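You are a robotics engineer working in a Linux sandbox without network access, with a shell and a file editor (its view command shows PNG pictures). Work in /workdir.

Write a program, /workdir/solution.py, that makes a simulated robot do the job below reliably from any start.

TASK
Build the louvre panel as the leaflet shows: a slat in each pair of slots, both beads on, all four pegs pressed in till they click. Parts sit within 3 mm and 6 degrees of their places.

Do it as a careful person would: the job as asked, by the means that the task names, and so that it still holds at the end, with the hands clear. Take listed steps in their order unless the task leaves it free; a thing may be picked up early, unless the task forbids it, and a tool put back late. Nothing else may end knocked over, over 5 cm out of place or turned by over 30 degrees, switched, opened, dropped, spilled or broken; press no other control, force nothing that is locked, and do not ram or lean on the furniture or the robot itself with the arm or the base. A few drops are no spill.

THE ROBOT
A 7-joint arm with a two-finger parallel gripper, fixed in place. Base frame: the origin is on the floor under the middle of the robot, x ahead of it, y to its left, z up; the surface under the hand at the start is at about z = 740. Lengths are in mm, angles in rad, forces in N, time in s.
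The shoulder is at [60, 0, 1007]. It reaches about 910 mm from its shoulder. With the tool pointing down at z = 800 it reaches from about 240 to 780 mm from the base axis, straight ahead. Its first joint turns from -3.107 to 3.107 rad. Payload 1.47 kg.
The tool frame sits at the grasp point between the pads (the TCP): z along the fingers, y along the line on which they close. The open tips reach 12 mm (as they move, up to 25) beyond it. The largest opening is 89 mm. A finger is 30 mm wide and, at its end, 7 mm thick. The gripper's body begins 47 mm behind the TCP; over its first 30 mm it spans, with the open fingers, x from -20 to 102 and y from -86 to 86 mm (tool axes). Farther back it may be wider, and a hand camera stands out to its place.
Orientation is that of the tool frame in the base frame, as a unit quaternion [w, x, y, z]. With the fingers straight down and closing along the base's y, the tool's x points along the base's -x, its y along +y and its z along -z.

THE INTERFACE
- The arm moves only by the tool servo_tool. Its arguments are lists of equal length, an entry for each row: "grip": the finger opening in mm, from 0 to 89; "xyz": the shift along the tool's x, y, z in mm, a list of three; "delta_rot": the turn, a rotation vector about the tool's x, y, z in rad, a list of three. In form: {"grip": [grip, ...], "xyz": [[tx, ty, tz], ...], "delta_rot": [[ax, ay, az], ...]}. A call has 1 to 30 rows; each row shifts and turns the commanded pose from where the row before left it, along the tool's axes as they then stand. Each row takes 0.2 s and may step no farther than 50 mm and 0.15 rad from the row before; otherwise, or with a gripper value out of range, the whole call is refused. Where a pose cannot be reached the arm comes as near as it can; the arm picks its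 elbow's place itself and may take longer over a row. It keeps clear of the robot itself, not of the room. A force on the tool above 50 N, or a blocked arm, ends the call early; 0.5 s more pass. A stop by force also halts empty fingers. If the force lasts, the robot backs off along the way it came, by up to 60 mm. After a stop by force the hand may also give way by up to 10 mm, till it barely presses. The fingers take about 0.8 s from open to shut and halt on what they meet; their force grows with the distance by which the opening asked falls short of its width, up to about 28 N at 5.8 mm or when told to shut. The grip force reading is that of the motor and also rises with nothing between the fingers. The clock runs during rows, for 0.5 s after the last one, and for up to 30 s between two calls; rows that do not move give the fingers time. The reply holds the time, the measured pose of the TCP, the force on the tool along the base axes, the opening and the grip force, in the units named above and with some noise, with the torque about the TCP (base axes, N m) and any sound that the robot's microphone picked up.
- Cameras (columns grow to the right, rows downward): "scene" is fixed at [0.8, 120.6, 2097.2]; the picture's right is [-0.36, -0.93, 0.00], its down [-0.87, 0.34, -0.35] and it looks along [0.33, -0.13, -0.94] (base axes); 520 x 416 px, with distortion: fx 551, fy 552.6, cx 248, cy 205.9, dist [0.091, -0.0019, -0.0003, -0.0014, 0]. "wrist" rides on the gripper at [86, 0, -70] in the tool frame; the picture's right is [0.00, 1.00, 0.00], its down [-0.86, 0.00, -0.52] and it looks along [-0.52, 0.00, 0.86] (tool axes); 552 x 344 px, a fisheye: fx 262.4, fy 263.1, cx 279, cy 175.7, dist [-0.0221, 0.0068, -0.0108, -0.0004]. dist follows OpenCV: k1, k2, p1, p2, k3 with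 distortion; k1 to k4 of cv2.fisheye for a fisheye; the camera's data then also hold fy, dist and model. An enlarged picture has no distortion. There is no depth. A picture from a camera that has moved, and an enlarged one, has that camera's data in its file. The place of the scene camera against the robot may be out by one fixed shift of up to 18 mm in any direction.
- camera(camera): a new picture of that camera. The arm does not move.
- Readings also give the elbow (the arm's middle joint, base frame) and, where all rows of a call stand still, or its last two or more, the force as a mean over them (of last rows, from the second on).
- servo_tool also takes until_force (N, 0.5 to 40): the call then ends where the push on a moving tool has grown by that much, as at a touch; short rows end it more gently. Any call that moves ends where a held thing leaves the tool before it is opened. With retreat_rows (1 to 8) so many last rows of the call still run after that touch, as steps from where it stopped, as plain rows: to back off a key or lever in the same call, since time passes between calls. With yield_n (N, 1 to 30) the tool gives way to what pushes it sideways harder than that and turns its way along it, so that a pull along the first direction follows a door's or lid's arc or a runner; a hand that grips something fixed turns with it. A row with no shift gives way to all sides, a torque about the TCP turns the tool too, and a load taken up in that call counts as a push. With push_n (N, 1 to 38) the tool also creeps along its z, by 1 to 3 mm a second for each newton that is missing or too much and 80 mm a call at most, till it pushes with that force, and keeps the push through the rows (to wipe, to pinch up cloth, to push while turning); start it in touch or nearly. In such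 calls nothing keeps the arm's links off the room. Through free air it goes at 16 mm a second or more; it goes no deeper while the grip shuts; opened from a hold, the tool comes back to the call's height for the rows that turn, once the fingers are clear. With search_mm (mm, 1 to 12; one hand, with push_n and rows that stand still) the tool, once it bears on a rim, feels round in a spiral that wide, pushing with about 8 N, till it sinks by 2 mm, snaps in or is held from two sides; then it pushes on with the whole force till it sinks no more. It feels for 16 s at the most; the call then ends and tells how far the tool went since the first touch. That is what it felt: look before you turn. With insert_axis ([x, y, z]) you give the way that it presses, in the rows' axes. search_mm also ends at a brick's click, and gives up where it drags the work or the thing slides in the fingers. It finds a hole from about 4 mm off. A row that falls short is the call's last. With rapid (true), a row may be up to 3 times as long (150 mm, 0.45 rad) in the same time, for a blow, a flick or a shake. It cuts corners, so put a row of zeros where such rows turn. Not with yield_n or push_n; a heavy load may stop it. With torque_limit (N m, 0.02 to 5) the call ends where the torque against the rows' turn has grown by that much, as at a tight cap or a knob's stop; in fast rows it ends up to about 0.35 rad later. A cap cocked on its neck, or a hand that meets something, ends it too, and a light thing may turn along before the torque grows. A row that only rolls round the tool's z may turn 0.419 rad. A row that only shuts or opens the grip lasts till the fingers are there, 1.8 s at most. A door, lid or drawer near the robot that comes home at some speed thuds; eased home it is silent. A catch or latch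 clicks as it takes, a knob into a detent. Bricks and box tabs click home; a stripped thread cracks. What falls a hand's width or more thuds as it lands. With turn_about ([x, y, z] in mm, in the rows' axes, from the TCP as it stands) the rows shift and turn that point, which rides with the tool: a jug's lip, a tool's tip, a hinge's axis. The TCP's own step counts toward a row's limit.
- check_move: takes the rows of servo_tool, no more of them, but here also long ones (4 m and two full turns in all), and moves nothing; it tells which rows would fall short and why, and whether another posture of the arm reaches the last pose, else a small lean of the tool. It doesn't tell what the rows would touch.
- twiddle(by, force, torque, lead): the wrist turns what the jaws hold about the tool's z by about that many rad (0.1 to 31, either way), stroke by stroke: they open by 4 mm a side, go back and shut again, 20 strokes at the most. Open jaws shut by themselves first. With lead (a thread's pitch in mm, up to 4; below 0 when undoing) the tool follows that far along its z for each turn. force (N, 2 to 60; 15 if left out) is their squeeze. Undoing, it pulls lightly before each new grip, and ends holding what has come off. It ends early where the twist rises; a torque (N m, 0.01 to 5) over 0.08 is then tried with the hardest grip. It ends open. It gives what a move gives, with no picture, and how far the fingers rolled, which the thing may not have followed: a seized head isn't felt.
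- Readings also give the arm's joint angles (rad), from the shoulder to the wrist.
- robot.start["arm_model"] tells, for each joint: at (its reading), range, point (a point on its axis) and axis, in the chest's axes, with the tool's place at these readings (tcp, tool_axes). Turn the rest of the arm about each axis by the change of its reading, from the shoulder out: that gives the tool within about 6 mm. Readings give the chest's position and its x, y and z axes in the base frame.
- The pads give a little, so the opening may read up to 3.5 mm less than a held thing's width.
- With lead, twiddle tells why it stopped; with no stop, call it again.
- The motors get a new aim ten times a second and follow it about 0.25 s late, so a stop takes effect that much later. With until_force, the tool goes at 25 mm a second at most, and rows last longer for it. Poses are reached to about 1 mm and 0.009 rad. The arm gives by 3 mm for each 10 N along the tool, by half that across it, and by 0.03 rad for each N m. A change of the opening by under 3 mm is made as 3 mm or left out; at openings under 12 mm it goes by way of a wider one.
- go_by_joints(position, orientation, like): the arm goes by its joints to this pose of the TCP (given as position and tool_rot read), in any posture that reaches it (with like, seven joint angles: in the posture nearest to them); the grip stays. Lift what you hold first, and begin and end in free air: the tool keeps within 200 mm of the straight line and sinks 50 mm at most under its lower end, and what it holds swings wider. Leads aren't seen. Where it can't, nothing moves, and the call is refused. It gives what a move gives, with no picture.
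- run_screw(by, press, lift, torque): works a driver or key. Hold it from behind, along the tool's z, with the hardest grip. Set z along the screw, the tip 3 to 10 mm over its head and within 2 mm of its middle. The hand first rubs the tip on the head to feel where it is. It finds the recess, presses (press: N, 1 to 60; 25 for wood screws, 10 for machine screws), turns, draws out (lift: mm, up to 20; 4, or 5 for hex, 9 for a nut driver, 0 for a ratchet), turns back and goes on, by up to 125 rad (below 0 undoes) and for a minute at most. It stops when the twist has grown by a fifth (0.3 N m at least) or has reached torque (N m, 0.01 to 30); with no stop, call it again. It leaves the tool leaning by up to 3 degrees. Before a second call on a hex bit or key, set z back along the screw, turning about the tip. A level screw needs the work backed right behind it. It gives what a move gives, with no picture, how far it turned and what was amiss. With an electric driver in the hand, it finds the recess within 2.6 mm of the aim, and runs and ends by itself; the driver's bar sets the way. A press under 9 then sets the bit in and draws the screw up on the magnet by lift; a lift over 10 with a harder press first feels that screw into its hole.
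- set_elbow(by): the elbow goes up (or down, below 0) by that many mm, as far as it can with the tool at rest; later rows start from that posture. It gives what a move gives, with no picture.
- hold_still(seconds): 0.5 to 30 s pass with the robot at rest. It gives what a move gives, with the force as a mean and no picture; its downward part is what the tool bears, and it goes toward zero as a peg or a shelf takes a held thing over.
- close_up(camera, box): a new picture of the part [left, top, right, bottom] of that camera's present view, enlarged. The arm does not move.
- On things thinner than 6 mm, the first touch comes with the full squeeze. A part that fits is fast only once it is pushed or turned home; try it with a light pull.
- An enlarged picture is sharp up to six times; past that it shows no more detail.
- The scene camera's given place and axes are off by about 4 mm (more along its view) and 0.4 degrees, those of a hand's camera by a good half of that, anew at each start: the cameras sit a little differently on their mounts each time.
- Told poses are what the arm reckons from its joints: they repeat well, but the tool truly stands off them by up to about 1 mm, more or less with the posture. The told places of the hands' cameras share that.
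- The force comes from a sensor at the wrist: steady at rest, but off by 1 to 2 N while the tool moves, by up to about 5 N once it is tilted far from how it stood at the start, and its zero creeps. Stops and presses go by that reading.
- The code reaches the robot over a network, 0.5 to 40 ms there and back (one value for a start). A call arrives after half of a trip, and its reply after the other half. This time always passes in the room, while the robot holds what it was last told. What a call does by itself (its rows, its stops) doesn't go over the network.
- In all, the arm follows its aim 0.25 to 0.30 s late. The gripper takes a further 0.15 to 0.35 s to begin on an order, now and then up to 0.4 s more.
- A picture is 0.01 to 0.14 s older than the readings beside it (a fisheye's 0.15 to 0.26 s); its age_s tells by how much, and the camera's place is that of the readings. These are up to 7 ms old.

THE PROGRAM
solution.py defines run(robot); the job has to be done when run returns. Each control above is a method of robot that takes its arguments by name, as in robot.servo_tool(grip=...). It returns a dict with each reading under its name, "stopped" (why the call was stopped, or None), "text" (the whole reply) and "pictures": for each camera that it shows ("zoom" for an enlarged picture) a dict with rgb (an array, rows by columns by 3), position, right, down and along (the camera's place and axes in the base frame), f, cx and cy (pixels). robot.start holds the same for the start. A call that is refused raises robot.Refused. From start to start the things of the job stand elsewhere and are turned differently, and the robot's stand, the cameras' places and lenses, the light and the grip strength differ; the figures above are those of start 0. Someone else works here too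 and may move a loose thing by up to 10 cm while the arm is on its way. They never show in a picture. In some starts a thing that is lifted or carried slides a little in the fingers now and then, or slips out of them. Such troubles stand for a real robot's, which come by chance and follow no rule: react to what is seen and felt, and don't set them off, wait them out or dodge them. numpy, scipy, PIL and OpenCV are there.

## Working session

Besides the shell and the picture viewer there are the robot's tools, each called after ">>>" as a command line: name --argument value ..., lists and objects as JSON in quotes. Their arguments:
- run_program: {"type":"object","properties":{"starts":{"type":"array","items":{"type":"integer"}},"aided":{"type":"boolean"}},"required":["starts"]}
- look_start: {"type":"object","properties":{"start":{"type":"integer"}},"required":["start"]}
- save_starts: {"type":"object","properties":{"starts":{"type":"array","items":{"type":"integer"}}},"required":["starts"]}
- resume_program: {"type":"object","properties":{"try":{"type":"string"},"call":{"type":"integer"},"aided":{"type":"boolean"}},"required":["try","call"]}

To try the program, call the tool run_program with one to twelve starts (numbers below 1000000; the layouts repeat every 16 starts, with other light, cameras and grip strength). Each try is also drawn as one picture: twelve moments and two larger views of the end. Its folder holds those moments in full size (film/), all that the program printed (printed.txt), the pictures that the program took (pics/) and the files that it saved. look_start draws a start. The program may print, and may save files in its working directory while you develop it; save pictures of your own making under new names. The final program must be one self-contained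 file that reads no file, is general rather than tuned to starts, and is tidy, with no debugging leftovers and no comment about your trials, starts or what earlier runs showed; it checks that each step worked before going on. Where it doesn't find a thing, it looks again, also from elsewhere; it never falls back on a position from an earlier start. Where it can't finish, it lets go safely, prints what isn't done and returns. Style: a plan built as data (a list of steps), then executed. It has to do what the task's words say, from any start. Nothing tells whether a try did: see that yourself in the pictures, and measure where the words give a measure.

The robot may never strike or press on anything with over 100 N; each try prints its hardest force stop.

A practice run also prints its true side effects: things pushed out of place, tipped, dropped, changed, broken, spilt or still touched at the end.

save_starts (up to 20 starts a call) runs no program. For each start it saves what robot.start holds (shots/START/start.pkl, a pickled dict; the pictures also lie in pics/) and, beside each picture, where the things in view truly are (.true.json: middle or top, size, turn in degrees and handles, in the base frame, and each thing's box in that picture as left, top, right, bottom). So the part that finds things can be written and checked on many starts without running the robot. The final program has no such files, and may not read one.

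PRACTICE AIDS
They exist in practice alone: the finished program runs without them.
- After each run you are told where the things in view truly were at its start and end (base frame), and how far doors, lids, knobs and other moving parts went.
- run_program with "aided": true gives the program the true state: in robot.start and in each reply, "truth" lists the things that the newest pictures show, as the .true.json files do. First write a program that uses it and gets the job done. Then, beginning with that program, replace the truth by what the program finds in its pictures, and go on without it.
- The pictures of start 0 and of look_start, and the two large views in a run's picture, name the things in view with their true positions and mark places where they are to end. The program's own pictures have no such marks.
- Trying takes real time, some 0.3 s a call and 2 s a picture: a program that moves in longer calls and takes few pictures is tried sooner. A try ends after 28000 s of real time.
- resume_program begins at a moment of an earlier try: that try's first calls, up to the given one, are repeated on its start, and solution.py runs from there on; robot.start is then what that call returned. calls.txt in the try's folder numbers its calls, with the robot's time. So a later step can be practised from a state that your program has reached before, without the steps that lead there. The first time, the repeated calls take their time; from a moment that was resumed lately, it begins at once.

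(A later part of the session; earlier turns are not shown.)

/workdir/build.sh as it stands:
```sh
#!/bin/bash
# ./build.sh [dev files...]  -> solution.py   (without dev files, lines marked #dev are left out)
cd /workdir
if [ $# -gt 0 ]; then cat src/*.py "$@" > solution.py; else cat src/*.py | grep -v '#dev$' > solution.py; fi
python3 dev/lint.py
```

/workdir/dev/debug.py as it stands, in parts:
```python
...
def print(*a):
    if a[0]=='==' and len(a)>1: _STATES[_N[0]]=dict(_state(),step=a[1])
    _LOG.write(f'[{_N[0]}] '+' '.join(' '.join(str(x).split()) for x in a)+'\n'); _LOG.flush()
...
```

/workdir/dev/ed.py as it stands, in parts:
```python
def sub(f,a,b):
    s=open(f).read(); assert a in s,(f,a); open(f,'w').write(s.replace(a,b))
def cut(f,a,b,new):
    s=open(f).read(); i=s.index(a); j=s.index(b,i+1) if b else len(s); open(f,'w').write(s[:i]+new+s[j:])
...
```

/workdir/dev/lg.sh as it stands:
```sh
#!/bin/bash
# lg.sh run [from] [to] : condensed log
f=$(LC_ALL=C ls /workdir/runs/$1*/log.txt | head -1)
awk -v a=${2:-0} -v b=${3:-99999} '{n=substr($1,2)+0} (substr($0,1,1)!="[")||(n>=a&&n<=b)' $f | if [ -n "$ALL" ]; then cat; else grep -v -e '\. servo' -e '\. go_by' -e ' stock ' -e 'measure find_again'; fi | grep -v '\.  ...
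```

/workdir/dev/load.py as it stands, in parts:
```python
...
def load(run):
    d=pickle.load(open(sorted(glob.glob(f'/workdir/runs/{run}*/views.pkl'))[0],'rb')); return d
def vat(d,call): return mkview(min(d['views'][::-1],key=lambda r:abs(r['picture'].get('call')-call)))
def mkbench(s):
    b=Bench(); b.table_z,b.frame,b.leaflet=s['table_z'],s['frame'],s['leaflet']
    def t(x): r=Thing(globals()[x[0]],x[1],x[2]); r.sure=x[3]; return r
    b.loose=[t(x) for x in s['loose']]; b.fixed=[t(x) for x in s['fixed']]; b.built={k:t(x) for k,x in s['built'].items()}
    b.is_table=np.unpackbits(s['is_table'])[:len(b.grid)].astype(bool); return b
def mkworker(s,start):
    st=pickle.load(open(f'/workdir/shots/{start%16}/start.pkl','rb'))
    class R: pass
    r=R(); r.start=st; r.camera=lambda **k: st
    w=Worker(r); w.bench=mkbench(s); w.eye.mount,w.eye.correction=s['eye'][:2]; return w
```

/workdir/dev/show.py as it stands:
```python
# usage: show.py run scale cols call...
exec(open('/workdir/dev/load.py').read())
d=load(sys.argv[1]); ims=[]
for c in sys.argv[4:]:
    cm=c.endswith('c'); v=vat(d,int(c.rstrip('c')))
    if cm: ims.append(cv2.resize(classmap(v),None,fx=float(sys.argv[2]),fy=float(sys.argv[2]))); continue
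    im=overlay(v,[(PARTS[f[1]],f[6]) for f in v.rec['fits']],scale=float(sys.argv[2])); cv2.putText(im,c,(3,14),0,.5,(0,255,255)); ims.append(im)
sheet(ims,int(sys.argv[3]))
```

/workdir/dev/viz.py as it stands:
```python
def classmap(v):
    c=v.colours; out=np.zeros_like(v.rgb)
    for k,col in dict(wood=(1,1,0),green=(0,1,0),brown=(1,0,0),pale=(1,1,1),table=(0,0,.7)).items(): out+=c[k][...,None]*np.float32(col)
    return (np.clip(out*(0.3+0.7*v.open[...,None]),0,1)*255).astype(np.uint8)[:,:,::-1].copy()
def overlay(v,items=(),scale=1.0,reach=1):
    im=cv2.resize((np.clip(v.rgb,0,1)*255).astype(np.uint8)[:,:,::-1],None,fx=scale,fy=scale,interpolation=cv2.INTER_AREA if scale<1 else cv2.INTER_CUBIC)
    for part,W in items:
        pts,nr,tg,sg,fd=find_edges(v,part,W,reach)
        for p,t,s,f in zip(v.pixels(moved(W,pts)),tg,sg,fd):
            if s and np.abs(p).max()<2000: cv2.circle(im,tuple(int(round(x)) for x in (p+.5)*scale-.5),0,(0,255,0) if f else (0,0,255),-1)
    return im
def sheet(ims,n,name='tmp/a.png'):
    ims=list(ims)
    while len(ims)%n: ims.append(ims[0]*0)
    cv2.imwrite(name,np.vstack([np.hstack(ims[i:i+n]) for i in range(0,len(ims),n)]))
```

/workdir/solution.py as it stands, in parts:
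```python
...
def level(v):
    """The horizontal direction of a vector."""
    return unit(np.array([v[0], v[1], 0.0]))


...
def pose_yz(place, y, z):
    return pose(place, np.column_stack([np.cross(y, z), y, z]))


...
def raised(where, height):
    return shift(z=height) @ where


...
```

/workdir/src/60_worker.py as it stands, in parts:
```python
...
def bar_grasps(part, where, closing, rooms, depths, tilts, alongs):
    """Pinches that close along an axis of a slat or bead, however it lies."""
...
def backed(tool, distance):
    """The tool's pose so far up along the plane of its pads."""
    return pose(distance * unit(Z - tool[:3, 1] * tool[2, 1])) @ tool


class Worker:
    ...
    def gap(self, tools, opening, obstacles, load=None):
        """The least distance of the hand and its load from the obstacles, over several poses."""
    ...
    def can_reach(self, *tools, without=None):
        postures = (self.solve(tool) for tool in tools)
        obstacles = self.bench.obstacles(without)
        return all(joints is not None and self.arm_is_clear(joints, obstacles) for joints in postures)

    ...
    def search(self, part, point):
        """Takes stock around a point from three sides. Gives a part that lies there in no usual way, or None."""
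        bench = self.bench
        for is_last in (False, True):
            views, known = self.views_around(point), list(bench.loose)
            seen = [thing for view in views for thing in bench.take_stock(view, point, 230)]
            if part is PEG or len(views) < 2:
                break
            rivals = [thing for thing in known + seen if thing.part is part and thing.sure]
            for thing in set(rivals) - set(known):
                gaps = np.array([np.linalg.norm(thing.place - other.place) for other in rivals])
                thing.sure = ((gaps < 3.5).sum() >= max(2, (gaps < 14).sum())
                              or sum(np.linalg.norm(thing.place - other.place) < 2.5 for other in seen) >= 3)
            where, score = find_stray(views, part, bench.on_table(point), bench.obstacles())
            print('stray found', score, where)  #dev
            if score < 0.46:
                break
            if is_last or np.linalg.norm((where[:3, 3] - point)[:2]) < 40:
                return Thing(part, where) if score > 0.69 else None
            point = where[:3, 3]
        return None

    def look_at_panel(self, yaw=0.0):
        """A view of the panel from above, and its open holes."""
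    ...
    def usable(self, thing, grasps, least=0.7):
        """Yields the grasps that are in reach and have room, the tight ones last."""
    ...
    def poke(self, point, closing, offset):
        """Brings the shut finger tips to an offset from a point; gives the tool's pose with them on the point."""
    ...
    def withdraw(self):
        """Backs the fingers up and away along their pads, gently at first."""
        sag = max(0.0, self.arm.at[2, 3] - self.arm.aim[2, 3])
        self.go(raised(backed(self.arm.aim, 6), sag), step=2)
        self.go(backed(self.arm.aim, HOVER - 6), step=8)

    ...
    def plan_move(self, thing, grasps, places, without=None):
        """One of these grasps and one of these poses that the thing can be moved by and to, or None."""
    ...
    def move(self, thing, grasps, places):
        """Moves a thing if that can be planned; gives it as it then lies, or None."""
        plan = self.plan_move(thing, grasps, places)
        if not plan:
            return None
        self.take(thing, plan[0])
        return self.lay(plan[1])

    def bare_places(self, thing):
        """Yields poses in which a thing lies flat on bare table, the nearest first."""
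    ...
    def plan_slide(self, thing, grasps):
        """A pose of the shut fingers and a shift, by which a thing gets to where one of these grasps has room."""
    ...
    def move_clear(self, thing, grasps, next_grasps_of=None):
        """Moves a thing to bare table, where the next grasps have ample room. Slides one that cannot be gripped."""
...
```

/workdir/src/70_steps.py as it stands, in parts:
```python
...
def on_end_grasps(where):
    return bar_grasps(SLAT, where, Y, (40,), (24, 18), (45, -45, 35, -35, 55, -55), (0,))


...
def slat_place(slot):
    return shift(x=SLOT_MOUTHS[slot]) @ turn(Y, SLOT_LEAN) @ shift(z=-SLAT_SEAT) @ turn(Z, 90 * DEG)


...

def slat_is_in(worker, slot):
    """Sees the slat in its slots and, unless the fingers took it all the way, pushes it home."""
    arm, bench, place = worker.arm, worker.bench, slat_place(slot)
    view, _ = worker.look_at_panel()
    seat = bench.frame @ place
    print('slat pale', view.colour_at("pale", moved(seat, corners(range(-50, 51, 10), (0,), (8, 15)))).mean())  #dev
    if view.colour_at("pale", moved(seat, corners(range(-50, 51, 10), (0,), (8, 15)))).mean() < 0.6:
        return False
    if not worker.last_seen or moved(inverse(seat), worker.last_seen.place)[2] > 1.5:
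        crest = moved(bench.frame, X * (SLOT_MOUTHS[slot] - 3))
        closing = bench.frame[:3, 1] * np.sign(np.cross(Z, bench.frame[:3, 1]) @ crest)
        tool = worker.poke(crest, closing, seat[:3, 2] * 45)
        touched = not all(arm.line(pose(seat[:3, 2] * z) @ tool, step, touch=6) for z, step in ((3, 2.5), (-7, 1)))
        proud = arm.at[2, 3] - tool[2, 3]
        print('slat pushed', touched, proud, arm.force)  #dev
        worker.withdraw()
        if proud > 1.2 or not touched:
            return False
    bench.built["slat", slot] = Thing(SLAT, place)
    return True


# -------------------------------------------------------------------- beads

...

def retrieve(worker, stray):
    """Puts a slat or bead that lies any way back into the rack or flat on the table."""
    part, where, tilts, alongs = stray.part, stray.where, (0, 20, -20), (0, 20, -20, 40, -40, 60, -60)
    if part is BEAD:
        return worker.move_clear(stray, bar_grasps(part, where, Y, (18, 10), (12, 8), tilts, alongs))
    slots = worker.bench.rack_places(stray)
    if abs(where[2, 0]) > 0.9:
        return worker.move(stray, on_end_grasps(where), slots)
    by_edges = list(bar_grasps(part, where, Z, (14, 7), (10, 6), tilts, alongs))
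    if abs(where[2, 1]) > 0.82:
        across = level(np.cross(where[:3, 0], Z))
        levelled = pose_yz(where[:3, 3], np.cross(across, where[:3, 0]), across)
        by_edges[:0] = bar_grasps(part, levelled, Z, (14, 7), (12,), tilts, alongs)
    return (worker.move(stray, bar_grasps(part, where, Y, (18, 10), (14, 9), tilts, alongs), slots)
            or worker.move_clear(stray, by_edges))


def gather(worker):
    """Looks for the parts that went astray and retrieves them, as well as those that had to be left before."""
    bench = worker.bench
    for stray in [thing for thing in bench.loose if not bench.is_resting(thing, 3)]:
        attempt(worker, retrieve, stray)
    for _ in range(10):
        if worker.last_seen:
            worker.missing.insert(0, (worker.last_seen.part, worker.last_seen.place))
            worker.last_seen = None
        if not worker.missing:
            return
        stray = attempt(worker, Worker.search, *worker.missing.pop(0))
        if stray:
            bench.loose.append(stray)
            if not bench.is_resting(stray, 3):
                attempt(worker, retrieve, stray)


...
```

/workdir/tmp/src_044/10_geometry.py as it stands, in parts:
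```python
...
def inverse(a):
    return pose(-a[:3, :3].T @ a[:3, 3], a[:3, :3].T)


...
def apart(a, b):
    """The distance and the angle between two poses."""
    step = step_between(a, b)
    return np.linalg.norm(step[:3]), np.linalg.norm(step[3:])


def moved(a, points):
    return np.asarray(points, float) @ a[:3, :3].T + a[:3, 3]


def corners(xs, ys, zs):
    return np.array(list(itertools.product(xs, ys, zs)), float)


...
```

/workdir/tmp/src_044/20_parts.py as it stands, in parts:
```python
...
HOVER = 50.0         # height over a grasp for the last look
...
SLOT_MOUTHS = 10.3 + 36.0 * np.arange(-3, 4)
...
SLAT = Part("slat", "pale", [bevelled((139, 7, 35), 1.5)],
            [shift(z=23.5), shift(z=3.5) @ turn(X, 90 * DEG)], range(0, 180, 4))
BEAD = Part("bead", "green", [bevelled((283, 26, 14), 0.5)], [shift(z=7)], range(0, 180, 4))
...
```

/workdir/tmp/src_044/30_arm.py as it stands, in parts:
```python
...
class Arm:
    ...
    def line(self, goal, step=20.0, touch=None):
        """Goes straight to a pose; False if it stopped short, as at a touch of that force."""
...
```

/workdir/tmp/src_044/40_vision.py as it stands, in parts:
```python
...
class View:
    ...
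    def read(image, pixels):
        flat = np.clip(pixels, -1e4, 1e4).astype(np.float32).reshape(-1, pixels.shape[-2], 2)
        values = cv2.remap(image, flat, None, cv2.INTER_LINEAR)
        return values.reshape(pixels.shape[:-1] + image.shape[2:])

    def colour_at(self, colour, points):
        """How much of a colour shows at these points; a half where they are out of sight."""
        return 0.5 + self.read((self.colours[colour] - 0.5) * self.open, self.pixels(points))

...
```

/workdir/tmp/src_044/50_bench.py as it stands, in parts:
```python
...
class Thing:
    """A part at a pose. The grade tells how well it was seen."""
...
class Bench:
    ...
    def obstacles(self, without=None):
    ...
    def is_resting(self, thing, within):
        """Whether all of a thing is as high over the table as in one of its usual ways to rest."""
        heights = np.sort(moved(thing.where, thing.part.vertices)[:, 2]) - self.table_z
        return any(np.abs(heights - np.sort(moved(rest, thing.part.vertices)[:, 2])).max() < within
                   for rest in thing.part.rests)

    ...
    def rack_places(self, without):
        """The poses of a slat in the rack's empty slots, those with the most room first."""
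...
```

```bash
cd /workdir && cat > tmp/r16.py <<'EOF'
exec(open('/workdir/dev/load.py').read())
d=load('048_start3016')
st=[t for t in mkbench(d['states'][235]).loose if t.part is SLAT and t.sure and t.place[2]>770]
for stray in st:
    w=mkworker(d['states'][165],3016); w.bench.loose.append(stray)
    print(inverse(w.bench.frame)@stray.where)
    where=stray.where
    table,*others=w.bench.obstacles(without=stray)
    for room in (14,7):
      for depth in (12,10,6,5,4):
        gs=list(bar_grasps(SLAT,where,Z,(room,),(depth,),(0,),(0,)))
        print(room,depth,[(round(w.gap([g.tool],g.opening,others),2),w.can_reach(g.tool,backed(g.tool,HOVER),without=stray)) for g in gs])
    gs=list(bar_grasps(SLAT, where, Z, (14, 7), (10, 6), (0,20,-20), (0, 20, -20, 40, -40, 60, -60)))
    print(len(list(w.usable(stray,gs))), w.plan_slide(stray,gs))
    t=time.time(); print(w.plan_move(stray,gs,w.bare_places(stray)), time.time()-t)
EOF
python3 tmp/r16.py
```

```text
[[ 0.07 -0.04 -1.   13.97]
 [-1.   -0.01 -0.07  1.79]
 [-0.01  1.   -0.04  3.64]
 [ 0.    0.    0.    1.  ]]
14 12 [(np.float64(5.52), False), (np.float64(5.52), True)]
14 10 [(np.float64(5.65), False), (np.float64(5.65), True)]
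14 6 [(np.float64(7.28), False), (np.float64(7.28), True)]
14 5 [(np.float64(7.96), False), (np.float64(7.96), True)]
14 4 [(np.float64(8.7), False), (np.float64(8.7), True)]
7 12 [(np.float64(6.91), False), (np.float64(6.91), True)]
7 10 [(np.float64(8.5), False), (np.float64(8.5), True)]
7 6 [(np.float64(9.84), False), (np.float64(9.84), True)]
7 5 [(np.float64(10.26), False), (np.float64(10.26), True)]
7 4 [(np.float64(10.76), False), (np.float64(10.76), True)]
73 (array([[ -0.98,  -0.17,   0.  , 497.37],
       [ -0.17,   0.98,   0.  , -36.4 ],
       [  0.  ,   0.  ,  -1.  , 803.13],
       [  0.  ,   0.  ,   0.  ,   1.  ]]), array([17.32, 10.  ,  0.  ]))
(<__main__.Grasp object at 0x7f3335df2f90>, array([[ -0.13,   0.  ,  -0.99, 345.  ],
       [ -0.99,  -0.  ,   0.13, 135.  ],
       [ -0.  ,   1.  ,   0.  , 743.39],
       [  0.  ,   0.  ,   0.  ,   1.  ]])) 0.2469007968902588
[[-0.07  0.04  1.   14.26]
 [ 1.   -0.    0.07  1.49]
 [ 0.01  1.   -0.04  3.91]
 [ 0.    0.    0.    1.  ]]
14 12 [(np.float64(5.63), True), (np.float64(5.63), False)]
14 10 [(np.float64(6.57), True), (np.float64(6.57), False)]
14 6 [(np.float64(9.5), True), (np.float64(9.5), False)]
14 5 [(np.float64(10.34), True), (np.float64(10.34), False)]
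14 4 [(np.float64(11.18), True), (np.float64(11.18), False)]
7 12 [(np.float64(8.84), True), (np.float64(8.84), False)]
7 10 [(np.float64(9.28), True), (np.float64(9.28), False)]
7 6 [(np.float64(11.22), True), (np.float64(11.22), False)]
7 5 [(np.float64(11.87), True), (np.float64(11.87), False)]
7 4 [(np.float64(12.56), True), (np.float64(12.56), False)]
104 (array([[ -0.98,  -0.17,   0.  , 497.07],
       [ -0.17,   0.98,   0.  , -36.68],
       [  0.  ,   0.  ,  -1.  , 803.4 ],
       [  0.  ,   0.  ,   0.  ,   1.  ]]), array([17.32, 10.  ,  0.  ]))
(<__main__.Grasp object at 0x7f33357f8590>, array([[  0.13,  -0.  ,   0.99, 345.  ],
       [  0.99,   0.  ,  -0.13, 135.  ],
       [  0.  ,   1.  ,   0.  , 743.39],
       [  0.  ,   0.  ,   0.  ,   1.  ]])) 0.21817398071289062
```

```bash
cd /workdir && cat > tmp/r16.py <<'EOF'
exec(open('/workdir/dev/load.py').read())
d=load('048_start3016')
w=mkworker(d['states'][165],3016)
w.views_around=lambda p:[vat(d,c) for c in (169,172,175)]
stray=w.search(SLAT,np.array([497,-36,800.]))
w.bench.loose.append(stray)
for t in w.bench.loose: print(t.part.name,t.place,t.sure,t.grade,w.bench.is_resting(t,3))
w.take=lambda *a: print('TAKE',a[1].tool)
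w.lay=lambda *a: print('LAY',a) or 1
print(retrieve(w,stray))
EOF
python3 tmp/r16.py; ALL=1 W=200 N=75 dev/lg.sh 048_start3016 165 186 | cut -c1-150
```

```text
stray found 0.9742690058479532 [[ -1.    -0.01  -0.04 497.38]
 [ -0.04   0.04   1.   -36.41]
 [ -0.01   1.    -0.04 778.55]
 [  0.     0.     0.     1.  ]]
peg [548.49 262.03 746.59] False 0.33035714285714285 True
block [ 477.06 -407.61  754.89] True 0.7347826086956522 True
bead [ 664.79 -332.3   746.89] True 0.8494623655913979 True
peg [ 328.97 -306.38  746.59] True 0.9541284403669725 True
peg [ 481.69 -321.18  746.59] True 0.9363636363636364 True
peg [ 379.23 -307.83  746.59] True 0.9259259259259259 True
slat [505.15 376.87 763.39] True 0.8914285714285715 True
slat [505.64 408.85 763.39] True 0.8087431693989071 True
slat [503.43 344.98 763.39] True 0.727810650887574 True
slat [507.62 424.7  743.39] False 0.25906735751295334 True
slat [496.94 -31.62 763.39] False 0.4262295081967213 True
bead [ 503.2  -248.6   746.89] True 0.9446366782006921 True
slat [497.08 -50.12 763.39] False 0.5266272189349113 True
slat [513.57 -24.06 743.39] False 0.49473684210526314 True
slat [497.02 -22.31 763.39] False 0.4385026737967914 True
slat [497.62 -40.86 763.39] False 0.43478260869565216 True
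peg [ 617.74 -144.08  746.59] True 0.9214285714285714 True
slat [497.38 -36.41 778.55] True 1.0 False
None
[165] . servo t 249.5 [495.7, -33.9, 856.2] F [-0.7, 0.2, -0.1] w 0.0   
[165] Trouble check failed
[165] == fit slat 4
[166] . servo t 251.5 [495.7, -34.0, 856.6] F [-0.6, 0.2, 0.1] w 88.9   
[167] . go_by t 256.1 [481.3, -13.8, 946.2] F [0.0, 0.1, 0.4] w 88.9   
[170] . go_by t 260.0 [511.9, -45.6, 946.1] F [-1.0, 0.0, -0.1] w 88.9   
[173] . go_by t 263.9 [476.0, -70.4, 946.2] F [-1.1, 0.4, -0.2] w 88.9   
[175] stock 169 0.6s ['slat? [490 -48 743] 0.51', 'slat? [497 -32 763] 0.44', 'slat? [498 -51 763] 0.40', 'bead [ 503 -249 747] 0.94']
[175] stock 172 0.6s ['slat? [497 -50 763] 0.53', 'slat? [495 -22 763] 0.49', 'slat? [476 -32 743] 0.48', 'bead? [ 503 -248 747] 0.29', 'peg [ 617 -14
[175] stock 175 0.4s ['slat? [494 -25 743] 0.47', 'slat? [498 -41 763] 0.43', 'slat? [497 -22 763] 0.43', 'peg [ 618 -144 747] 0.92']
[175] stray found 0.9742690058479532 [[ -1. -0.01 -0.04 497.37] [ -0.04 0.04 1. -36.4 ] [ -0.01 1. -0.04 778.53] [ 0. 0. 0. 1. ]]
[176] . go_by t 274.8 [480.8, 160.4, 946.2] F [-0.2, 0.3, 0.2] w 88.9   
[179] . go_by t 278.8 [521.1, 143.9, 945.9] F [-0.6, 0.0, 0.0] w 88.9   
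[182] . go_by t 282.7 [497.8, 106.9, 946.1] F [-1.2, 0.3, -0.2] w 88.9   
[184] stock 178 0.3s ['slat [513 -74 743] 1.00', 'slat [498 -52 763] 0.80', 'slat? [497 -29 763] 0.10']
[184] stock 181 0.3s ['slat? [494 -65 743] 0.62']
[184] stock 184 0.4s ['slat [486 -45 743] 0.79', 'slat [505 346 763] 0.79', 'slat? [497 -29 763] 0.46', 'slat? [500 373 743] 0.43']
[184] stray found 0.5242896677173493 [[ 1. 0.03 -0.07 487.68] [ -0.07 -0.04 -1. 22.72] [ -0.03 1. -0.04 773.79] [ 0. 0. 0. 1. ]]
[185] . go_by t 292.0 [480.8, 50.3, 946.4] F [-0.2, 0.1, 0.3] w 88.9   
```

```bash
cd /workdir && cat >> tmp/r16.py <<'EOF'
where=stray.where
across = level(np.cross(where[:3, 0], Z))
levelled = pose_yz(where[:3, 3], np.cross(across, where[:3, 0]), across)
gs=list(itertools.islice(w.usable(stray,bar_grasps(SLAT, levelled, Z, (14, 7), (12,), (0,20,-20), (0, 20, -20, 40, -40, 60, -60))),8))
pl=list(w.bare_places(stray)); print(len(pl),len(gs))
table=w.bench.obstacles()[0]
for g in gs: print(w.gap([raised(pl[0]@inverse(where)@g.tool,6)],g.width,[table]))
EOF
python3 tmp/r16.py | tail -9; grep -l "levelled" runs/*/solution.py | cut -c6-8 | uniq | tr '\n' ' '
```

```text
76 8
0.023232786767835023
0.023232786767835023
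0.023232786767835023
0.023232786767835023
0.023232786767835023
0.023232786767835023
0.023232786767721336
0.023232786767835023
028 029 035 036 039 040 041 042 043 044 045 046 047 048 
```

```bash
cd /workdir && cat dev/ed.py && cat > tmp/e.py <<'EOF'
exec(open('dev/ed.py').read())
cut(S,'def slat_is_in(worker, slot):','# -------------------------------------------------------------------- beads','''def slat_is_flush(worker, slot):
    """Feels that nothing stands out over a slot; after a slat was lost, also that one is there."""
    arm, frame = worker.arm, worker.bench.frame
    mouth = moved(frame, X * SLOT_MOUTHS[slot])
    tool = worker.poke(mouth, frame[:3, 1] * np.sign(np.cross(Z, frame[:3, 1]) @ mouth), Z * 36)
    is_flush = arm.line(raised(tool, 1), step=2, touch=3) or arm.at[2, 3] - tool[2, 3] < 1.5
    if is_flush and not worker.last_seen:
        is_flush = not arm.line(raised(tool, -6), step=0.7, touch=2.5)
    print('slat pushed', is_flush, arm.at[2, 3] - tool[2, 3], arm.force)  #dev
    worker.withdraw()
    return is_flush


def slat_is_in(worker, slot):
    """Sees the slat in its slots and, unless the fingers took it all the way, feels that it has slid home."""
    view, _ = worker.look_at_panel()
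    seat = worker.bench.frame @ slat_place(slot)
    print('slat pale', view.colour_at("pale", moved(seat, corners(range(-50, 51, 10), (0,), (8, 15)))).mean())  #dev
    if view.colour_at("pale", moved(seat, corners(range(-50, 51, 10), (0,), (8, 15)))).mean() < 0.6:
        return False
    was_taken_home = worker.last_seen and abs(moved(inverse(seat), worker.last_seen.place)[2] + 1) < 2.5
    if not (was_taken_home or slat_is_flush(worker, slot)):
        return False
    worker.bench.built["slat", slot] = Thing(SLAT, slat_place(slot))
    return True


''')
cut(S,'def retrieve(worker, stray):','def gather(worker):','''def retrieve(worker, stray):
    """Puts a slat or bead that lies any way back into the rack or flat on the table."""
    def grasps(closing, rooms, depths):
        return bar_grasps(stray.part, stray.where, closing, rooms, depths, (0, 20, -20), (0, 20, -20, 40, -40, 60, -60))

    if stray.part is BEAD:
        return worker.move_clear(stray, grasps(Y, (18, 10), (12, 8)))
    slots, along, by_edges = worker.bench.rack_places(stray), stray.where[:3, 0], (Z, (14, 7), (11, 6))
    if abs(along[2]) > 0.9:
        return worker.move(stray, on_end_grasps(stray.where), slots)
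    laid = (worker.move(stray, grasps(Y, (18, 10), (14, 9)), slots)
            or worker.move(stray, grasps(*by_edges), worker.bare_places(stray)))
    if not laid and abs(stray.where[2, 1]) > 0.82:  # level fingers also catch a slat that lies nearly flat
        across = level(np.cross(along, Z))
        stray.where = pose_yz(stray.place, np.cross(across, along), across)
    return laid or worker.move_clear(stray, grasps(*by_edges))


''')
EOF
python3 tmp/e.py; grep -n "def slat_is_in" -A22 src/70_steps.py | tail -8;  grep -n "def gather" -B5 src/70_steps.py; grep -h "slat in" runs/04[4-8]*/log.txt | awk '$4<-1{printf "%.1f\n", $5}' | sort -n | uniq -c | tr '\n' ';'
```

```text
def sub(f,a,b):
    s=open(f).read(); assert a in s,(f,a); open(f,'w').write(s.replace(a,b))
def cut(f,a,b,new):
    s=open(f).read(); i=s.index(a); j=s.index(b,i+1) if b else len(s); open(f,'w').write(s[:i]+new+s[j:])
G,P,A,V,B,W,S='src/10_geometry.py src/20_parts.py src/30_arm.py src/40_vision.py src/50_bench.py src/60_worker.py src/70_steps.py'.split()
174-
175-def bead_grasps(where):
176-    """Pinches across a bead; the camera is to see one of its holes."""
177-    return bar_grasps(BEAD, where, Y, (10,), (8,), (0, 15, 30), (25, 45, 10, 65, -10, -40))
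178-
179-
180-def bead_place(side):
181-    return turn(Z, np.pi * side) @ BEAD_PLACE
419-        across = level(np.cross(along, Z))
420-        stray.where = pose_yz(stray.place, np.cross(across, along), across)
421-    return laid or worker.move_clear(stray, grasps(*by_edges))
422-
423-
424:def gather(worker):
      1 -1.1;      3 -0.9;      1 -0.8;      2 -0.7;      4 -0.6;      4 -0.5;      9 -0.4;      7 -0.3;      9 -0.2;     11 -0.1;      4 -0.0;      3 0.0;     16 0.1;     12 0.2;     13 0.3;     11 0.4;     11 0.5;     12 0.6;     12 0.7;      7 0.8;      2 0.9;      2 1.0;      5 1.1;      6 1.2;      3 1.3;      3 1.4;      1 1.5;      1 1.8;      1 1.9;      1 2.8;      1 4.6;      1 10.7;
```

```bash
cd /workdir && cat > tmp/e.py <<'EOF'
exec(open('dev/ed.py').read())
sub(S,'abs(moved(inverse(seat), worker.last_seen.place)[2] + 1) < 2.5','apart(worker.last_seen.where, seat)[0] < 2')
EOF
python3 tmp/e.py; W=230 N=60 dev/lg.sh 048_start3019 296 420; ALL=1 dev/lg.sh 048_start3019 328 336
```

```text
[296] follow [0.12 1.06] -0.02 [(0, [0.1, 0.1]), (1, [-0.1, 0.5]), (2, [0.1, -0.0]), (3, [-0.0, 0.4])]
[296] == fit bead 2
[309] Trouble: the bead left the fingers
[315] follow [ 0.18 -0.19] 0.01 [(0, [0.2, 0.3]), (1, [0.0, 0.5]), (2, [0.0, 0.0]), (3, [-0.1, 0.4])]
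[318] follow [ 0.06 -0.06] 0.00 [(0, [0.2, 0.3]), (1, [0.0, 0.5]), (2, [0.1, 0.0]), (3, [-0.2, 0.4])]
[318] Trouble check failed
[318] == fit bead 2
[327] stray found 0.8129294996068311 [[ 0.72 -0.66 0.18 644.66] [ 0.69 0.7 -0.19 91.95] [ 0. 0.27 0.96 750.09] [ 0. 0. 0. 1. ]]
[334] Trouble: the fingers missed the bead
[346] stray found 0.7864633782421562 [[ 0.72 -0.66 0.21 640.9 ] [ 0.69 0.69 -0.22 96.51] [ 0. 0.3 0.95 750.16] [ 0. 0. 0. 1. ]]
[353] Trouble: the fingers missed the bead
[365] stray found 0.7843686156196045 [[ -0.72 0.67 0.2 637.12] [ -0.7 -0.69 -0.21 100.65] [ -0. -0.29 0.96 750.23] [ 0. 0. 0. 1. ]]
[372] Trouble: the fingers missed the bead
[384] stray found 0.7805554678695156 [[ 0.71 -0.7 0.03 633.27] [ 0.7 0.71 -0.03 105.63] [ 0. 0.04 1. 748.19] [ 0. 0. 0. 1. ]]
[401] measure check_hold bead grade 0.97 [-0.08 -0.13 0.01] [-0. -0.01 -0.21] true-fit [-0. 0.5 0.5] tilt 0
[403] bead at [-4.91 -3.15 7. ] [-0.37 0.63 -0.8 ]
[404] bead at [ 1.04 -3.52 6.3 ] [-3.56 1.2 -0.1 ]
[405] bead at [ 0.92 -3.23 -0.33] [-4.48 1.11 1. ]
[406] bead at [ 0.99 0.65 -0.1 ] [-0.31 -2.34 0.4 ]
[413] follow [-0.27 -0.7 ] -0.07 [(0, [-6.2, -5.7]), (1, [0.1, 0.8]), (2, [5.4, -5.9]), (3, [-0.1, 0.8])]
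[416] follow [-0.36 0.21] -0.06 [(0, [-0.1, -0.4]), (1, [0.1, 0.3]), (2, [-0.3, -0.3]), (3, [0.1, 0.6])]
[416] == fit peg 1
[419] follow [-0.05 0.03] -0.01 [(0, [-0.1, -0.4]), (1, [0.1, 0.4]), (2, [-0.2, -0.4]), (3, [0.1, 0.6])]
[328] . servo t 475.2 [647.2, 65.9, 946.3] F [0.0, -0.5, -0.1] w 64.0   
[329] . go_by t 476.6 [657.8, 77.6, 840.7] F [-0.2, -0.4, -0.2] w 64.0   
[330] . servo t 477.6 [658.1, 77.8, 820.7] F [0.0, -0.6, 0.2] w 64.0   
[331] . servo t 479.1 [656.8, 78.9, 816.3] F [0.0, -0.6, -0.1] w 44.0   
[332] . servo t 482.1 [649.1, 88.0, 773.2] F [0.0, -0.4, 0.0] w 44.0 touch  
[333] . servo t 483.9 [651.7, 86.3, 778.1] F [0.7, -1.9, 6.4] w 0.0   
[334] . servo t 485.9 [651.8, 86.4, 777.8] F [-0.3, -0.8, -0.4] w 43.6   
[334] Trouble: the fingers missed the bead
[335] . servo t 487.6 [650.4, 85.7, 783.8] F [-0.1, -0.5, -0.4] w 43.6   
[336] . servo t 489.5 [658.4, 77.2, 826.1] F [-0.5, -0.3, -0.2] w 43.6   
```

```bash
cd /workdir && python3 dev/show.py 048_start3019 0.6 3 321 324 327 378 381 384; cat > tmp/t.py <<'EOF'
exec(open('/workdir/dev/load.py').read())
d=load('048_start3019')
for c in (327,346,365,384):
    print([ (x['centre'],x['tilt'],x.get('turn')) for x in vat(d,c).truth if x['name'].endswith('bead')])
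EOF
python3 tmp/t.py; grep -e '^\[327\]' -e '^\[346\]' -e '^\[384\]' runs/048_start3019/log.txt | cut -c1-200
```

```text
[([513.0, 396.0, 782.0], 0, None), ([645.0, 91.0, 747.0], 0, None)]
[([513.0, 396.0, 782.0], 0, None), ([641.0, 96.0, 747.0], 0, None)]
[([513.0, 396.0, 782.0], 0, None), ([638.0, 100.0, 747.0], 0, None)]
[([513.0, 396.0, 782.0], 0, None), ([633.0, 105.0, 747.0], 0, None)]
[327] stock 321 1.0s ['block [718 59 756] 0.76', 'slat? [584 208 764] 0.14', 'bead [645 92 748] 0.78', 'peg [871 101 747] 0.97', 'peg [612 -74 747] 0.97', 'peg [779 255 747] 0.86', 'peg [794 144 747] 
[327] stock 324 0.9s ['block [718 58 756] 0.93', 'bead [645 91 748] 0.65', 'peg [778 255 747] 0.85', 'peg [794 143 747] 0.84', 'peg? [615 -74 747] 0.64']
[327] stock 327 0.9s ['block [718 58 756] 0.92', 'bead? [644 93 748] 0.57', 'peg [612 -75 747] 0.90', 'peg? [778 254 747] 0.89']
[327] stray found 0.8129294996068311 [[ 0.72 -0.66 0.18 644.66] [ 0.69 0.7 -0.19 91.95] [ 0. 0.27 0.96 750.09] [ 0. 0. 0. 1. ]]
[346] stock 340 1.0s ['block [718 59 756] 0.76', 'slat? [583 208 764] 0.13', 'bead [642 96 748] 0.66', 'peg [612 -74 747] 0.96', 'peg [794 144 747] 0.80']
[346] stock 343 1.0s ['block [718 58 756] 0.93', 'bead [641 96 748] 0.67', 'peg [779 254 747] 0.88', 'peg [794 143 747] 0.87', 'peg? [614 -74 747] 0.79']
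[346] stock 346 1.4s ['block [718 59 756] 0.94', 'bead? [640 98 748] 0.54', 'peg [613 -75 747] 0.91', 'peg? [779 255 747] 0.84']
[346] stray found 0.7864633782421562 [[ 0.72 -0.66 0.21 640.9 ] [ 0.69 0.69 -0.22 96.51] [ 0. 0.3 0.95 750.16] [ 0. 0. 0. 1. ]]
[384] stock 378 0.9s ['block [719 58 756] 0.79', 'slat? [588 212 764] 0.14', 'bead [634 105 748] 0.68', 'peg [613 -74 747] 0.96', 'peg [795 144 747] 0.82']
[384] stock 381 0.9s ['block [718 59 756] 0.70', 'bead [633 105 748] 0.67', 'peg [613 -74 747] 0.90', 'peg [779 255 747] 0.89', 'peg [794 143 747] 0.82']
[384] stock 384 0.9s ['block [718 59 756] 0.92', 'bead? [632 107 748] 0.57', 'peg? [613 -75 747] 0.92', 'peg? [797 162 747] 0.57']
[384] stray found 0.7805554678695156 [[ 0.71 -0.7 0.03 633.27] [ 0.7 0.71 -0.03 105.63] [ 0. 0.04 1. 748.19] [ 0. 0. 0. 1. ]]
```

View /workdir/tmp/a.png

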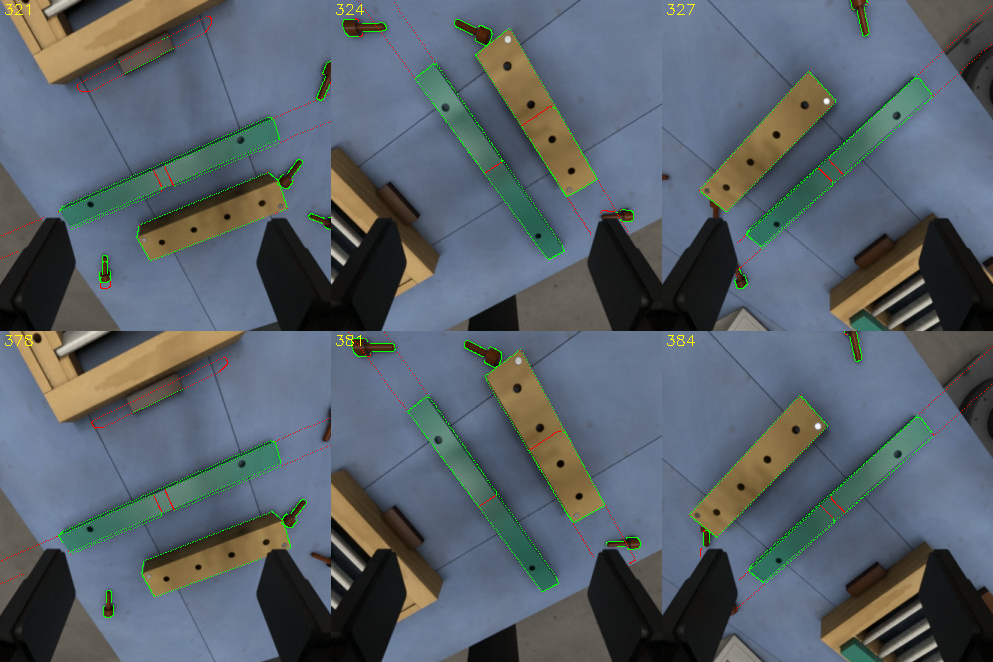

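```bash
cd /workdir && cat > tmp/e.py <<'EOF'
exec(open('dev/ed.py').read())
sub(W,'''            if score < 0.46:
''','''            if score < 0.46 or any(thing.sure and apart(thing.where, where)[0] < 5 for thing in rivals):
''')
EOF
python3 tmp/e.py; cat dev/mkresume.py; python3 dev/mkresume.py 048_start3016 165 "fit slat 7" && ./build.sh dev/debug.py dev/resume.py
```

```text
# mkresume.py run call [last step name] -> dev/resume.py
import sys,pickle,glob,base64,zlib
d=pickle.load(open(sorted(glob.glob(f'/workdir/runs/{sys.argv[1]}*/views.pkl'))[0],'rb'))
st=d['states'][int(sys.argv[2])]; last=sys.argv[3] if len(sys.argv)>3 else None
open('/workdir/dev/resume.py','w').write(f'''
import base64,zlib
_ST=pickle.loads(zlib.decompress(base64.b64decode({base64.b64encode(zlib.compress(pickle.dumps(st)))!r})))
_N[0]={sys.argv[2]}
_names=[s.name for s in PLAN]; PLAN=PLAN[_names.index(_ST['step']):{"_names.index(%r)+1"%last if last else ""}]
def _wi2(s,robot):
    _wi(s,robot); b=s.bench
    def t(x): r=Thing(globals()[x[0]],x[1],x[2]); r.sure=x[3]; return r
    s.eye.mount,s.eye.correction,s.eye.balance,s.eye.count=_ST['eye']; s.arm.aim=_ST['aim'] if _ST['aim'] is not None else s.arm.at; s.arm.opening=_ST['opening']
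    b.table_z,b.frame,b.leaflet=_ST['table_z'],_ST['frame'],_ST['leaflet']
    b.loose=[t(x) for x in _ST['loose']]; b.fixed=[t(x) for x in _ST['fixed']]; b.built={{k:t(x) for k,x in _ST['built'].items()}}
    b.is_table=np.unpackbits(_ST['is_table'])[:len(b.grid)].astype(bool)
Worker.__init__=_wi2
''')
print(st['step'])
fit slat 4
```

```bash
cd /workdir && sed -i 's/^    b.is_table=np.unpackbits/    s.missing=[(SLAT,np.array([497.,-36,800]))]\n    b.is_table=np.unpackbits/' dev/resume.py && ./build.sh dev/debug.py dev/resume.py
```

```text
(no output)
```

>>> resume_program --try "048_start3016" --call 165 --aided true

```text
start 3016: the program ran to its end; ended at 646 s after 246 calls; force stops 0; side effects: none; picture: runs/049_start3016/film.png
truly, at the start (base frame, mm): louvre slat middle [505.0, 408.0, 763.0], turned -91.0 degrees; louvre slat middle [504.0, 376.0, 763.0], turned -91.0 degrees; louvre slat middle [503.0, 344.0, 763.0], turned -91.0 degrees; louvre slat middle [502.0, 312.0, 763.0], turned -91.0 degrees; louvre slat middle [502.0, 280.0, 763.0], turned -91.0 degrees; louvre slat middle [501.0, 248.0, 763.0], turned -91.0 degrees; louvre slat middle [500.0, 216.0, 763.0], turned -91.0 degrees; louvre bead middle [503.0, -248.0, 747.0], turned -178.0 degrees; louvre bead middle [663.0, -332.0, 747.0], turned 176.0 degrees; bead peg middle [326.0, -308.0, 746.0], turned -167.0 degrees; bead peg middle [379.0, -308.0, 746.0], turned 67.0 degrees; bead peg middle [478.0, -321.0, 746.0], turned -133.0 degrees; bead peg middle [617.0, -145.0, 746.0], turned -29.0 degrees; louvre frame middle [495.0, -23.0, 759.0], turned -91.0 degrees
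truly, at the end (base frame, mm): louvre slat middle [493.0, -129.0, 759.0], turned -91.0 degrees; louvre slat middle [494.0, -93.0, 759.0], turned -91.0 degrees; louvre slat middle [495.0, -57.0, 759.0], turned -91.0 degrees; louvre slat middle [496.0, -21.0, 759.0], turned 89.0 degrees; louvre slat middle [496.0, 15.0, 759.0], turned -91.0 degrees; louvre slat middle [498.0, 51.0, 759.0], turned -91.0 degrees; louvre slat middle [498.0, 87.0, 759.0], turned -91.0 degrees; louvre bead middle [503.0, -248.0, 747.0], turned -178.0 degrees; louvre bead middle [663.0, -332.0, 747.0], turned 176.0 degrees; bead peg middle [326.0, -308.0, 746.0], turned -167.0 degrees; bead peg middle [379.0, -308.0, 746.0], turned 67.0 degrees; bead peg middle [478.0, -321.0, 746.0], turned -133.0 degrees; bead peg middle [617.0, -145.0, 746.0], turned -29.0 degrees; louvre frame middle [496.0, -22.0, 759.0], turned -91.0 degrees; leaflet middle [820.0, -35.0, 873.0], turned -107.0 degrees
```

```bash
cd /workdir && W=170 dev/lg.sh 049_start3016 | grep -v follow; ./build.sh dev/debug.py
```

```text
[166] . camer t None None F None w None   {'taken': ''}
[166] == fit slat 4
[176] stray found 0.9711425206124854 [[ -1. 0. -0.04 497.4 ] [ -0.04 -0. 1. -36.65] [ 0. 1. 0. 778.69] [ 0. 0. 0. 1. ]]
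[183] Trouble: the slat left the fingers
[193] stray found 0.9770137508288991 [[ 0.06 -0.14 0.99 313.3 ] [ 1. 0.01 -0.06 139.77] [ 0. 0.99 0.14 744.29] [ 0. 0. 0. 1. ]]
[202] stray found 0.5059844057462369 [[ 1. -0.02 -0.02 485.61] [ -0.03 -0.66 -0.75 16.9 ] [ -0. 0.75 -0.66 780.42] [ 0. 0. 0. 1. ]]
[211] stray found 0.5062309527425238 [[ 1. -0.01 -0.03 481.66] [ -0.03 -0.37 -0.93 19.48] [ -0. 0.93 -0.37 775.57] [ 0. 0. 0. 1. ]]
[239] Trouble: the slat left the fingers
[243] slat pale 0.0
[246] slat pale 0.0
[246] Trouble check failed
[246] == fit slat 4
[255] stray found 0.5221358639128665 [[ -0.91 -0.4 -0.11 502.21] [ 0.19 -0.65 0.73 354.53] [ -0.36 0.65 0.67 793.17] [ 0. 0. 0. 1. ]]
[264] stray found 0.627088039354979 [[ 1. -0.03 -0.01 503.16] [ -0.03 -0.9 -0.43 354.34] [ 0. 0.43 -0.9 801.94] [ 0. 0. 0. 1. ]]
[273] stray found 0.7360479708022322 [[ 1. 0.03 -0. 504.13] [ -0.03 1. -0.01 344.75] [ 0. 0.01 1. 763.9 ] [ 0. 0. 0. 1. ]]
[291] measure check_hold slat grade 0.83 [0.03 0.05 0.67] [-0.23 -0. 0.16] true-fit [-0.8 -0.5 -0.1] tilt 146
[296] slat in -1.5 -0.32828062876965447
[304] slat pale 1.0
[304] == fit slat 5
[322] measure check_hold slat grade 0.81 [-0.07 0.03 0.87] [ 0.05 -0.48 0.1 ] true-fit [-0.1 0.2 -1.2] tilt 35
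[327] slat in -1.5 -0.8286727197344028
[335] slat pale 1.0
[335] == fit slat 6
[353] measure check_hold slat grade 0.82 [-0.5 -0.02 0.6 ] [ 0.3 -0.51 0.1 ] true-fit [-0.8 -0.8 -0.9] tilt 36
[358] slat in 3.5 3.3154554878899667
[366] slat pale 1.0
[369] slat pushed True 2.20691190753746 [-1.3 0.3 -0.8]
[371] == fit slat 7
[390] measure check_hold slat grade 0.82 [-0.66 0.02 0.72] [ 0.04 -0.41 0.13] true-fit [ 0.2 0. -0.7] tilt 35
[395] slat in 24.5 24.016785412956747
[402] slat pale 1.0
[405] slat pushed True 1.8069119075373692 [-1.4 0.1 -0.8]
[411] The panel is built.
[411] frame (array([496.31, -21.7 , 774.89]), np.float64(-91.49789142637475)) cpu 32.400039433
```

```bash
cd /workdir && ALL=1 W=170 dev/lg.sh 049_start3016 177 185;  ALL=1 W=170 dev/lg.sh 049_start3016 212 241 | grep -v stock; ALL=1 W=170 dev/lg.sh 049_start3016 366 371
```

```text
[177] . servo t 270.5 [489.9, -63.8, 945.9] F [-1.2, 0.2, -0.1] w 68.9   
[178] . go_by t 273.5 [497.8, -36.6, 844.5] F [-0.6, 0.1, 0.1] w 68.9   
[179] . servo t 275.1 [496.8, -36.6, 840.1] F [-0.8, 0.2, -0.1] w 48.8   
[180] . servo t 278.0 [497.3, -36.8, 795.6] F [-0.6, 0.1, 0.1] w 48.8 touch  
[181] . servo t 279.9 [497.4, -36.8, 795.7] F [-0.7, 0.2, 0.1] w 34.8   
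[182] . servo t 282.2 [497.3, -36.6, 846.4] F [-0.7, 0.3, -0.2] w 34.8   
[183] . go_by t 284.5 [344.6, 135.3, 830.6] F [-0.7, 0.2, 0.1] w 0.0  the held thing left the tool 
[183] Trouble: the slat left the fingers
[184] . servo t 286.2 [344.6, 135.2, 830.6] F [-0.6, 0.1, 0.0] w 88.9   
[185] . go_by t 288.0 [327.8, 158.8, 946.0] F [0.2, 0.1, 0.2] w 88.9   
[212] . go_by t 339.9 [325.3, 124.1, 930.1] F [0.2, 0.0, 0.7] w 88.9   
[215] . servo t 342.8 [325.4, 124.1, 930.1] F [0.3, 0.1, 0.5] w 64.9   
[216] . go_by t 344.4 [312.2, 122.4, 818.5] F [1.0, -0.2, 0.9] w 64.9   
[218] measure find_again slat grade 0.97 [ 0.02 -0.47 0. ] [ 0. 0. -0.01] true-fit [-0.4 -0.2 -0.4] tilt 90
[219] . servo t 348.0 [312.0, 122.4, 813.6] F [0.9, -0.5, 0.9] w 44.9   
[220] . servo t 350.9 [312.1, 122.2, 768.6] F [1.1, -0.4, 0.8] w 44.9 touch  
[222] measure find_again slat grade 0.94 [-0.21 0.65 0. ] [0. 0. 0.03] true-fit [-0.2 -0.8 -0.4] tilt 90
[223] . servo t 353.9 [312.1, 122.0, 768.7] F [0.7, -0.4, 0.9] w 34.8   
[224] . servo t 356.3 [312.6, 122.2, 818.1] F [1.2, -0.5, 0.9] w 34.8   
[225] . servo t 357.3 [311.7, 121.7, 837.6] F [0.9, -0.2, 0.3] w 34.8   
[226] . go_by t 360.8 [549.5, 240.5, 927.2] F [-3.4, 0.5, -1.6] w 34.8   
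[227] . servo t 362.0 [549.5, 240.2, 882.6] F [-3.4, 0.4, -1.3] w 34.8   
[228] . servo t 367.7 [549.7, 240.5, 832.6] F [-3.6, 0.5, 0.8] w 34.8 touch  
[229] . servo t 368.9 [549.6, 240.6, 831.4] F [-3.4, 0.5, -1.4] w 44.9   
[230] . servo t 370.2 [549.9, 240.6, 837.1] F [-3.4, 0.4, -1.5] w 44.9   
[231] . servo t 372.0 [549.6, 240.0, 881.7] F [-3.5, 0.3, -1.3] w 44.9   
[232] . servo t 373.4 [549.6, 240.1, 881.8] F [-3.6, 0.4, -1.4] w 66.9   
[233] . go_by t 375.4 [569.6, 213.9, 885.4] F [-0.9, 0.7, -0.2] w 66.9   
[234] . servo t 377.5 [569.4, 214.1, 880.6] F [-1.1, 0.5, -0.1] w 46.9   
[235] . servo t 380.5 [569.6, 214.8, 834.6] F [-1.1, 0.6, -0.1] w 46.9 touch  
[236] . servo t 382.0 [569.7, 214.8, 834.7] F [-1.1, 0.5, -0.1] w 6.8   
[237] . servo t 384.4 [570.1, 214.7, 885.5] F [-1.1, 0.3, -0.3] w 6.8   
[238] . servo t 385.4 [570.2, 214.7, 905.2] F [-1.2, 0.4, -0.4] w 6.8   
[239] . go_by t 389.9 [481.2, 217.5, 834.8] F [-1.7, -0.5, -0.7] w 0.0  the held thing left the tool 
[239] Trouble: the slat left the fingers
[240] . servo t 391.6 [481.3, 217.6, 834.9] F [-1.7, -0.4, -0.6] w 88.9   
[241] . go_by t 395.4 [449.0, -20.6, 937.9] F [-1.0, 0.0, -0.5] w 88.9   
[366] follow [-0.76 0.23] -0.07 [(0, [0.0, 0.1]), (1, [0.1, -0.1]), (2, [-0.1, 0.1]), (3, [-0.1, -0.0])]
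[366] slat pale 1.0
[367] . servo t 578.2 [448.6, -20.9, 938.1] F [-1.4, -0.3, -1.0] w 0.0   
[368] . go_by t 580.5 [494.4, -104.2, 835.9] F [-1.3, 0.2, -0.9] w 0.0   
[369] . servo t 584.7 [493.6, -104.2, 801.7] F [-1.3, 0.3, -0.8] w 0.0 touch  
[369] slat pushed True 2.20691190753746 [-1.3 0.3 -0.8]
[370] . servo t 586.0 [494.5, -104.0, 808.3] F [-1.3, 0.2, -1.0] w 0.0   
[371] . servo t 587.8 [493.7, -104.0, 852.3] F [-1.3, 0.2, -1.0] w 0.0   
[371] == fit slat 7
```

```bash
cd /workdir && cat > tmp/e.py <<'EOF'
exec(open('dev/ed.py').read())
sub(S,'arm.line(raised(tool, 1), step=2, touch=3) or','arm.line(tool, step=2, touch=3) or')
EOF
python3 tmp/e.py; ./build.sh dev/debug.py; rm -rf tmp/src_050; cp -r src tmp/src_050; df -h . | tail -1
```

```text
/dev/vda        252G  7.8G   74G  10% /
```

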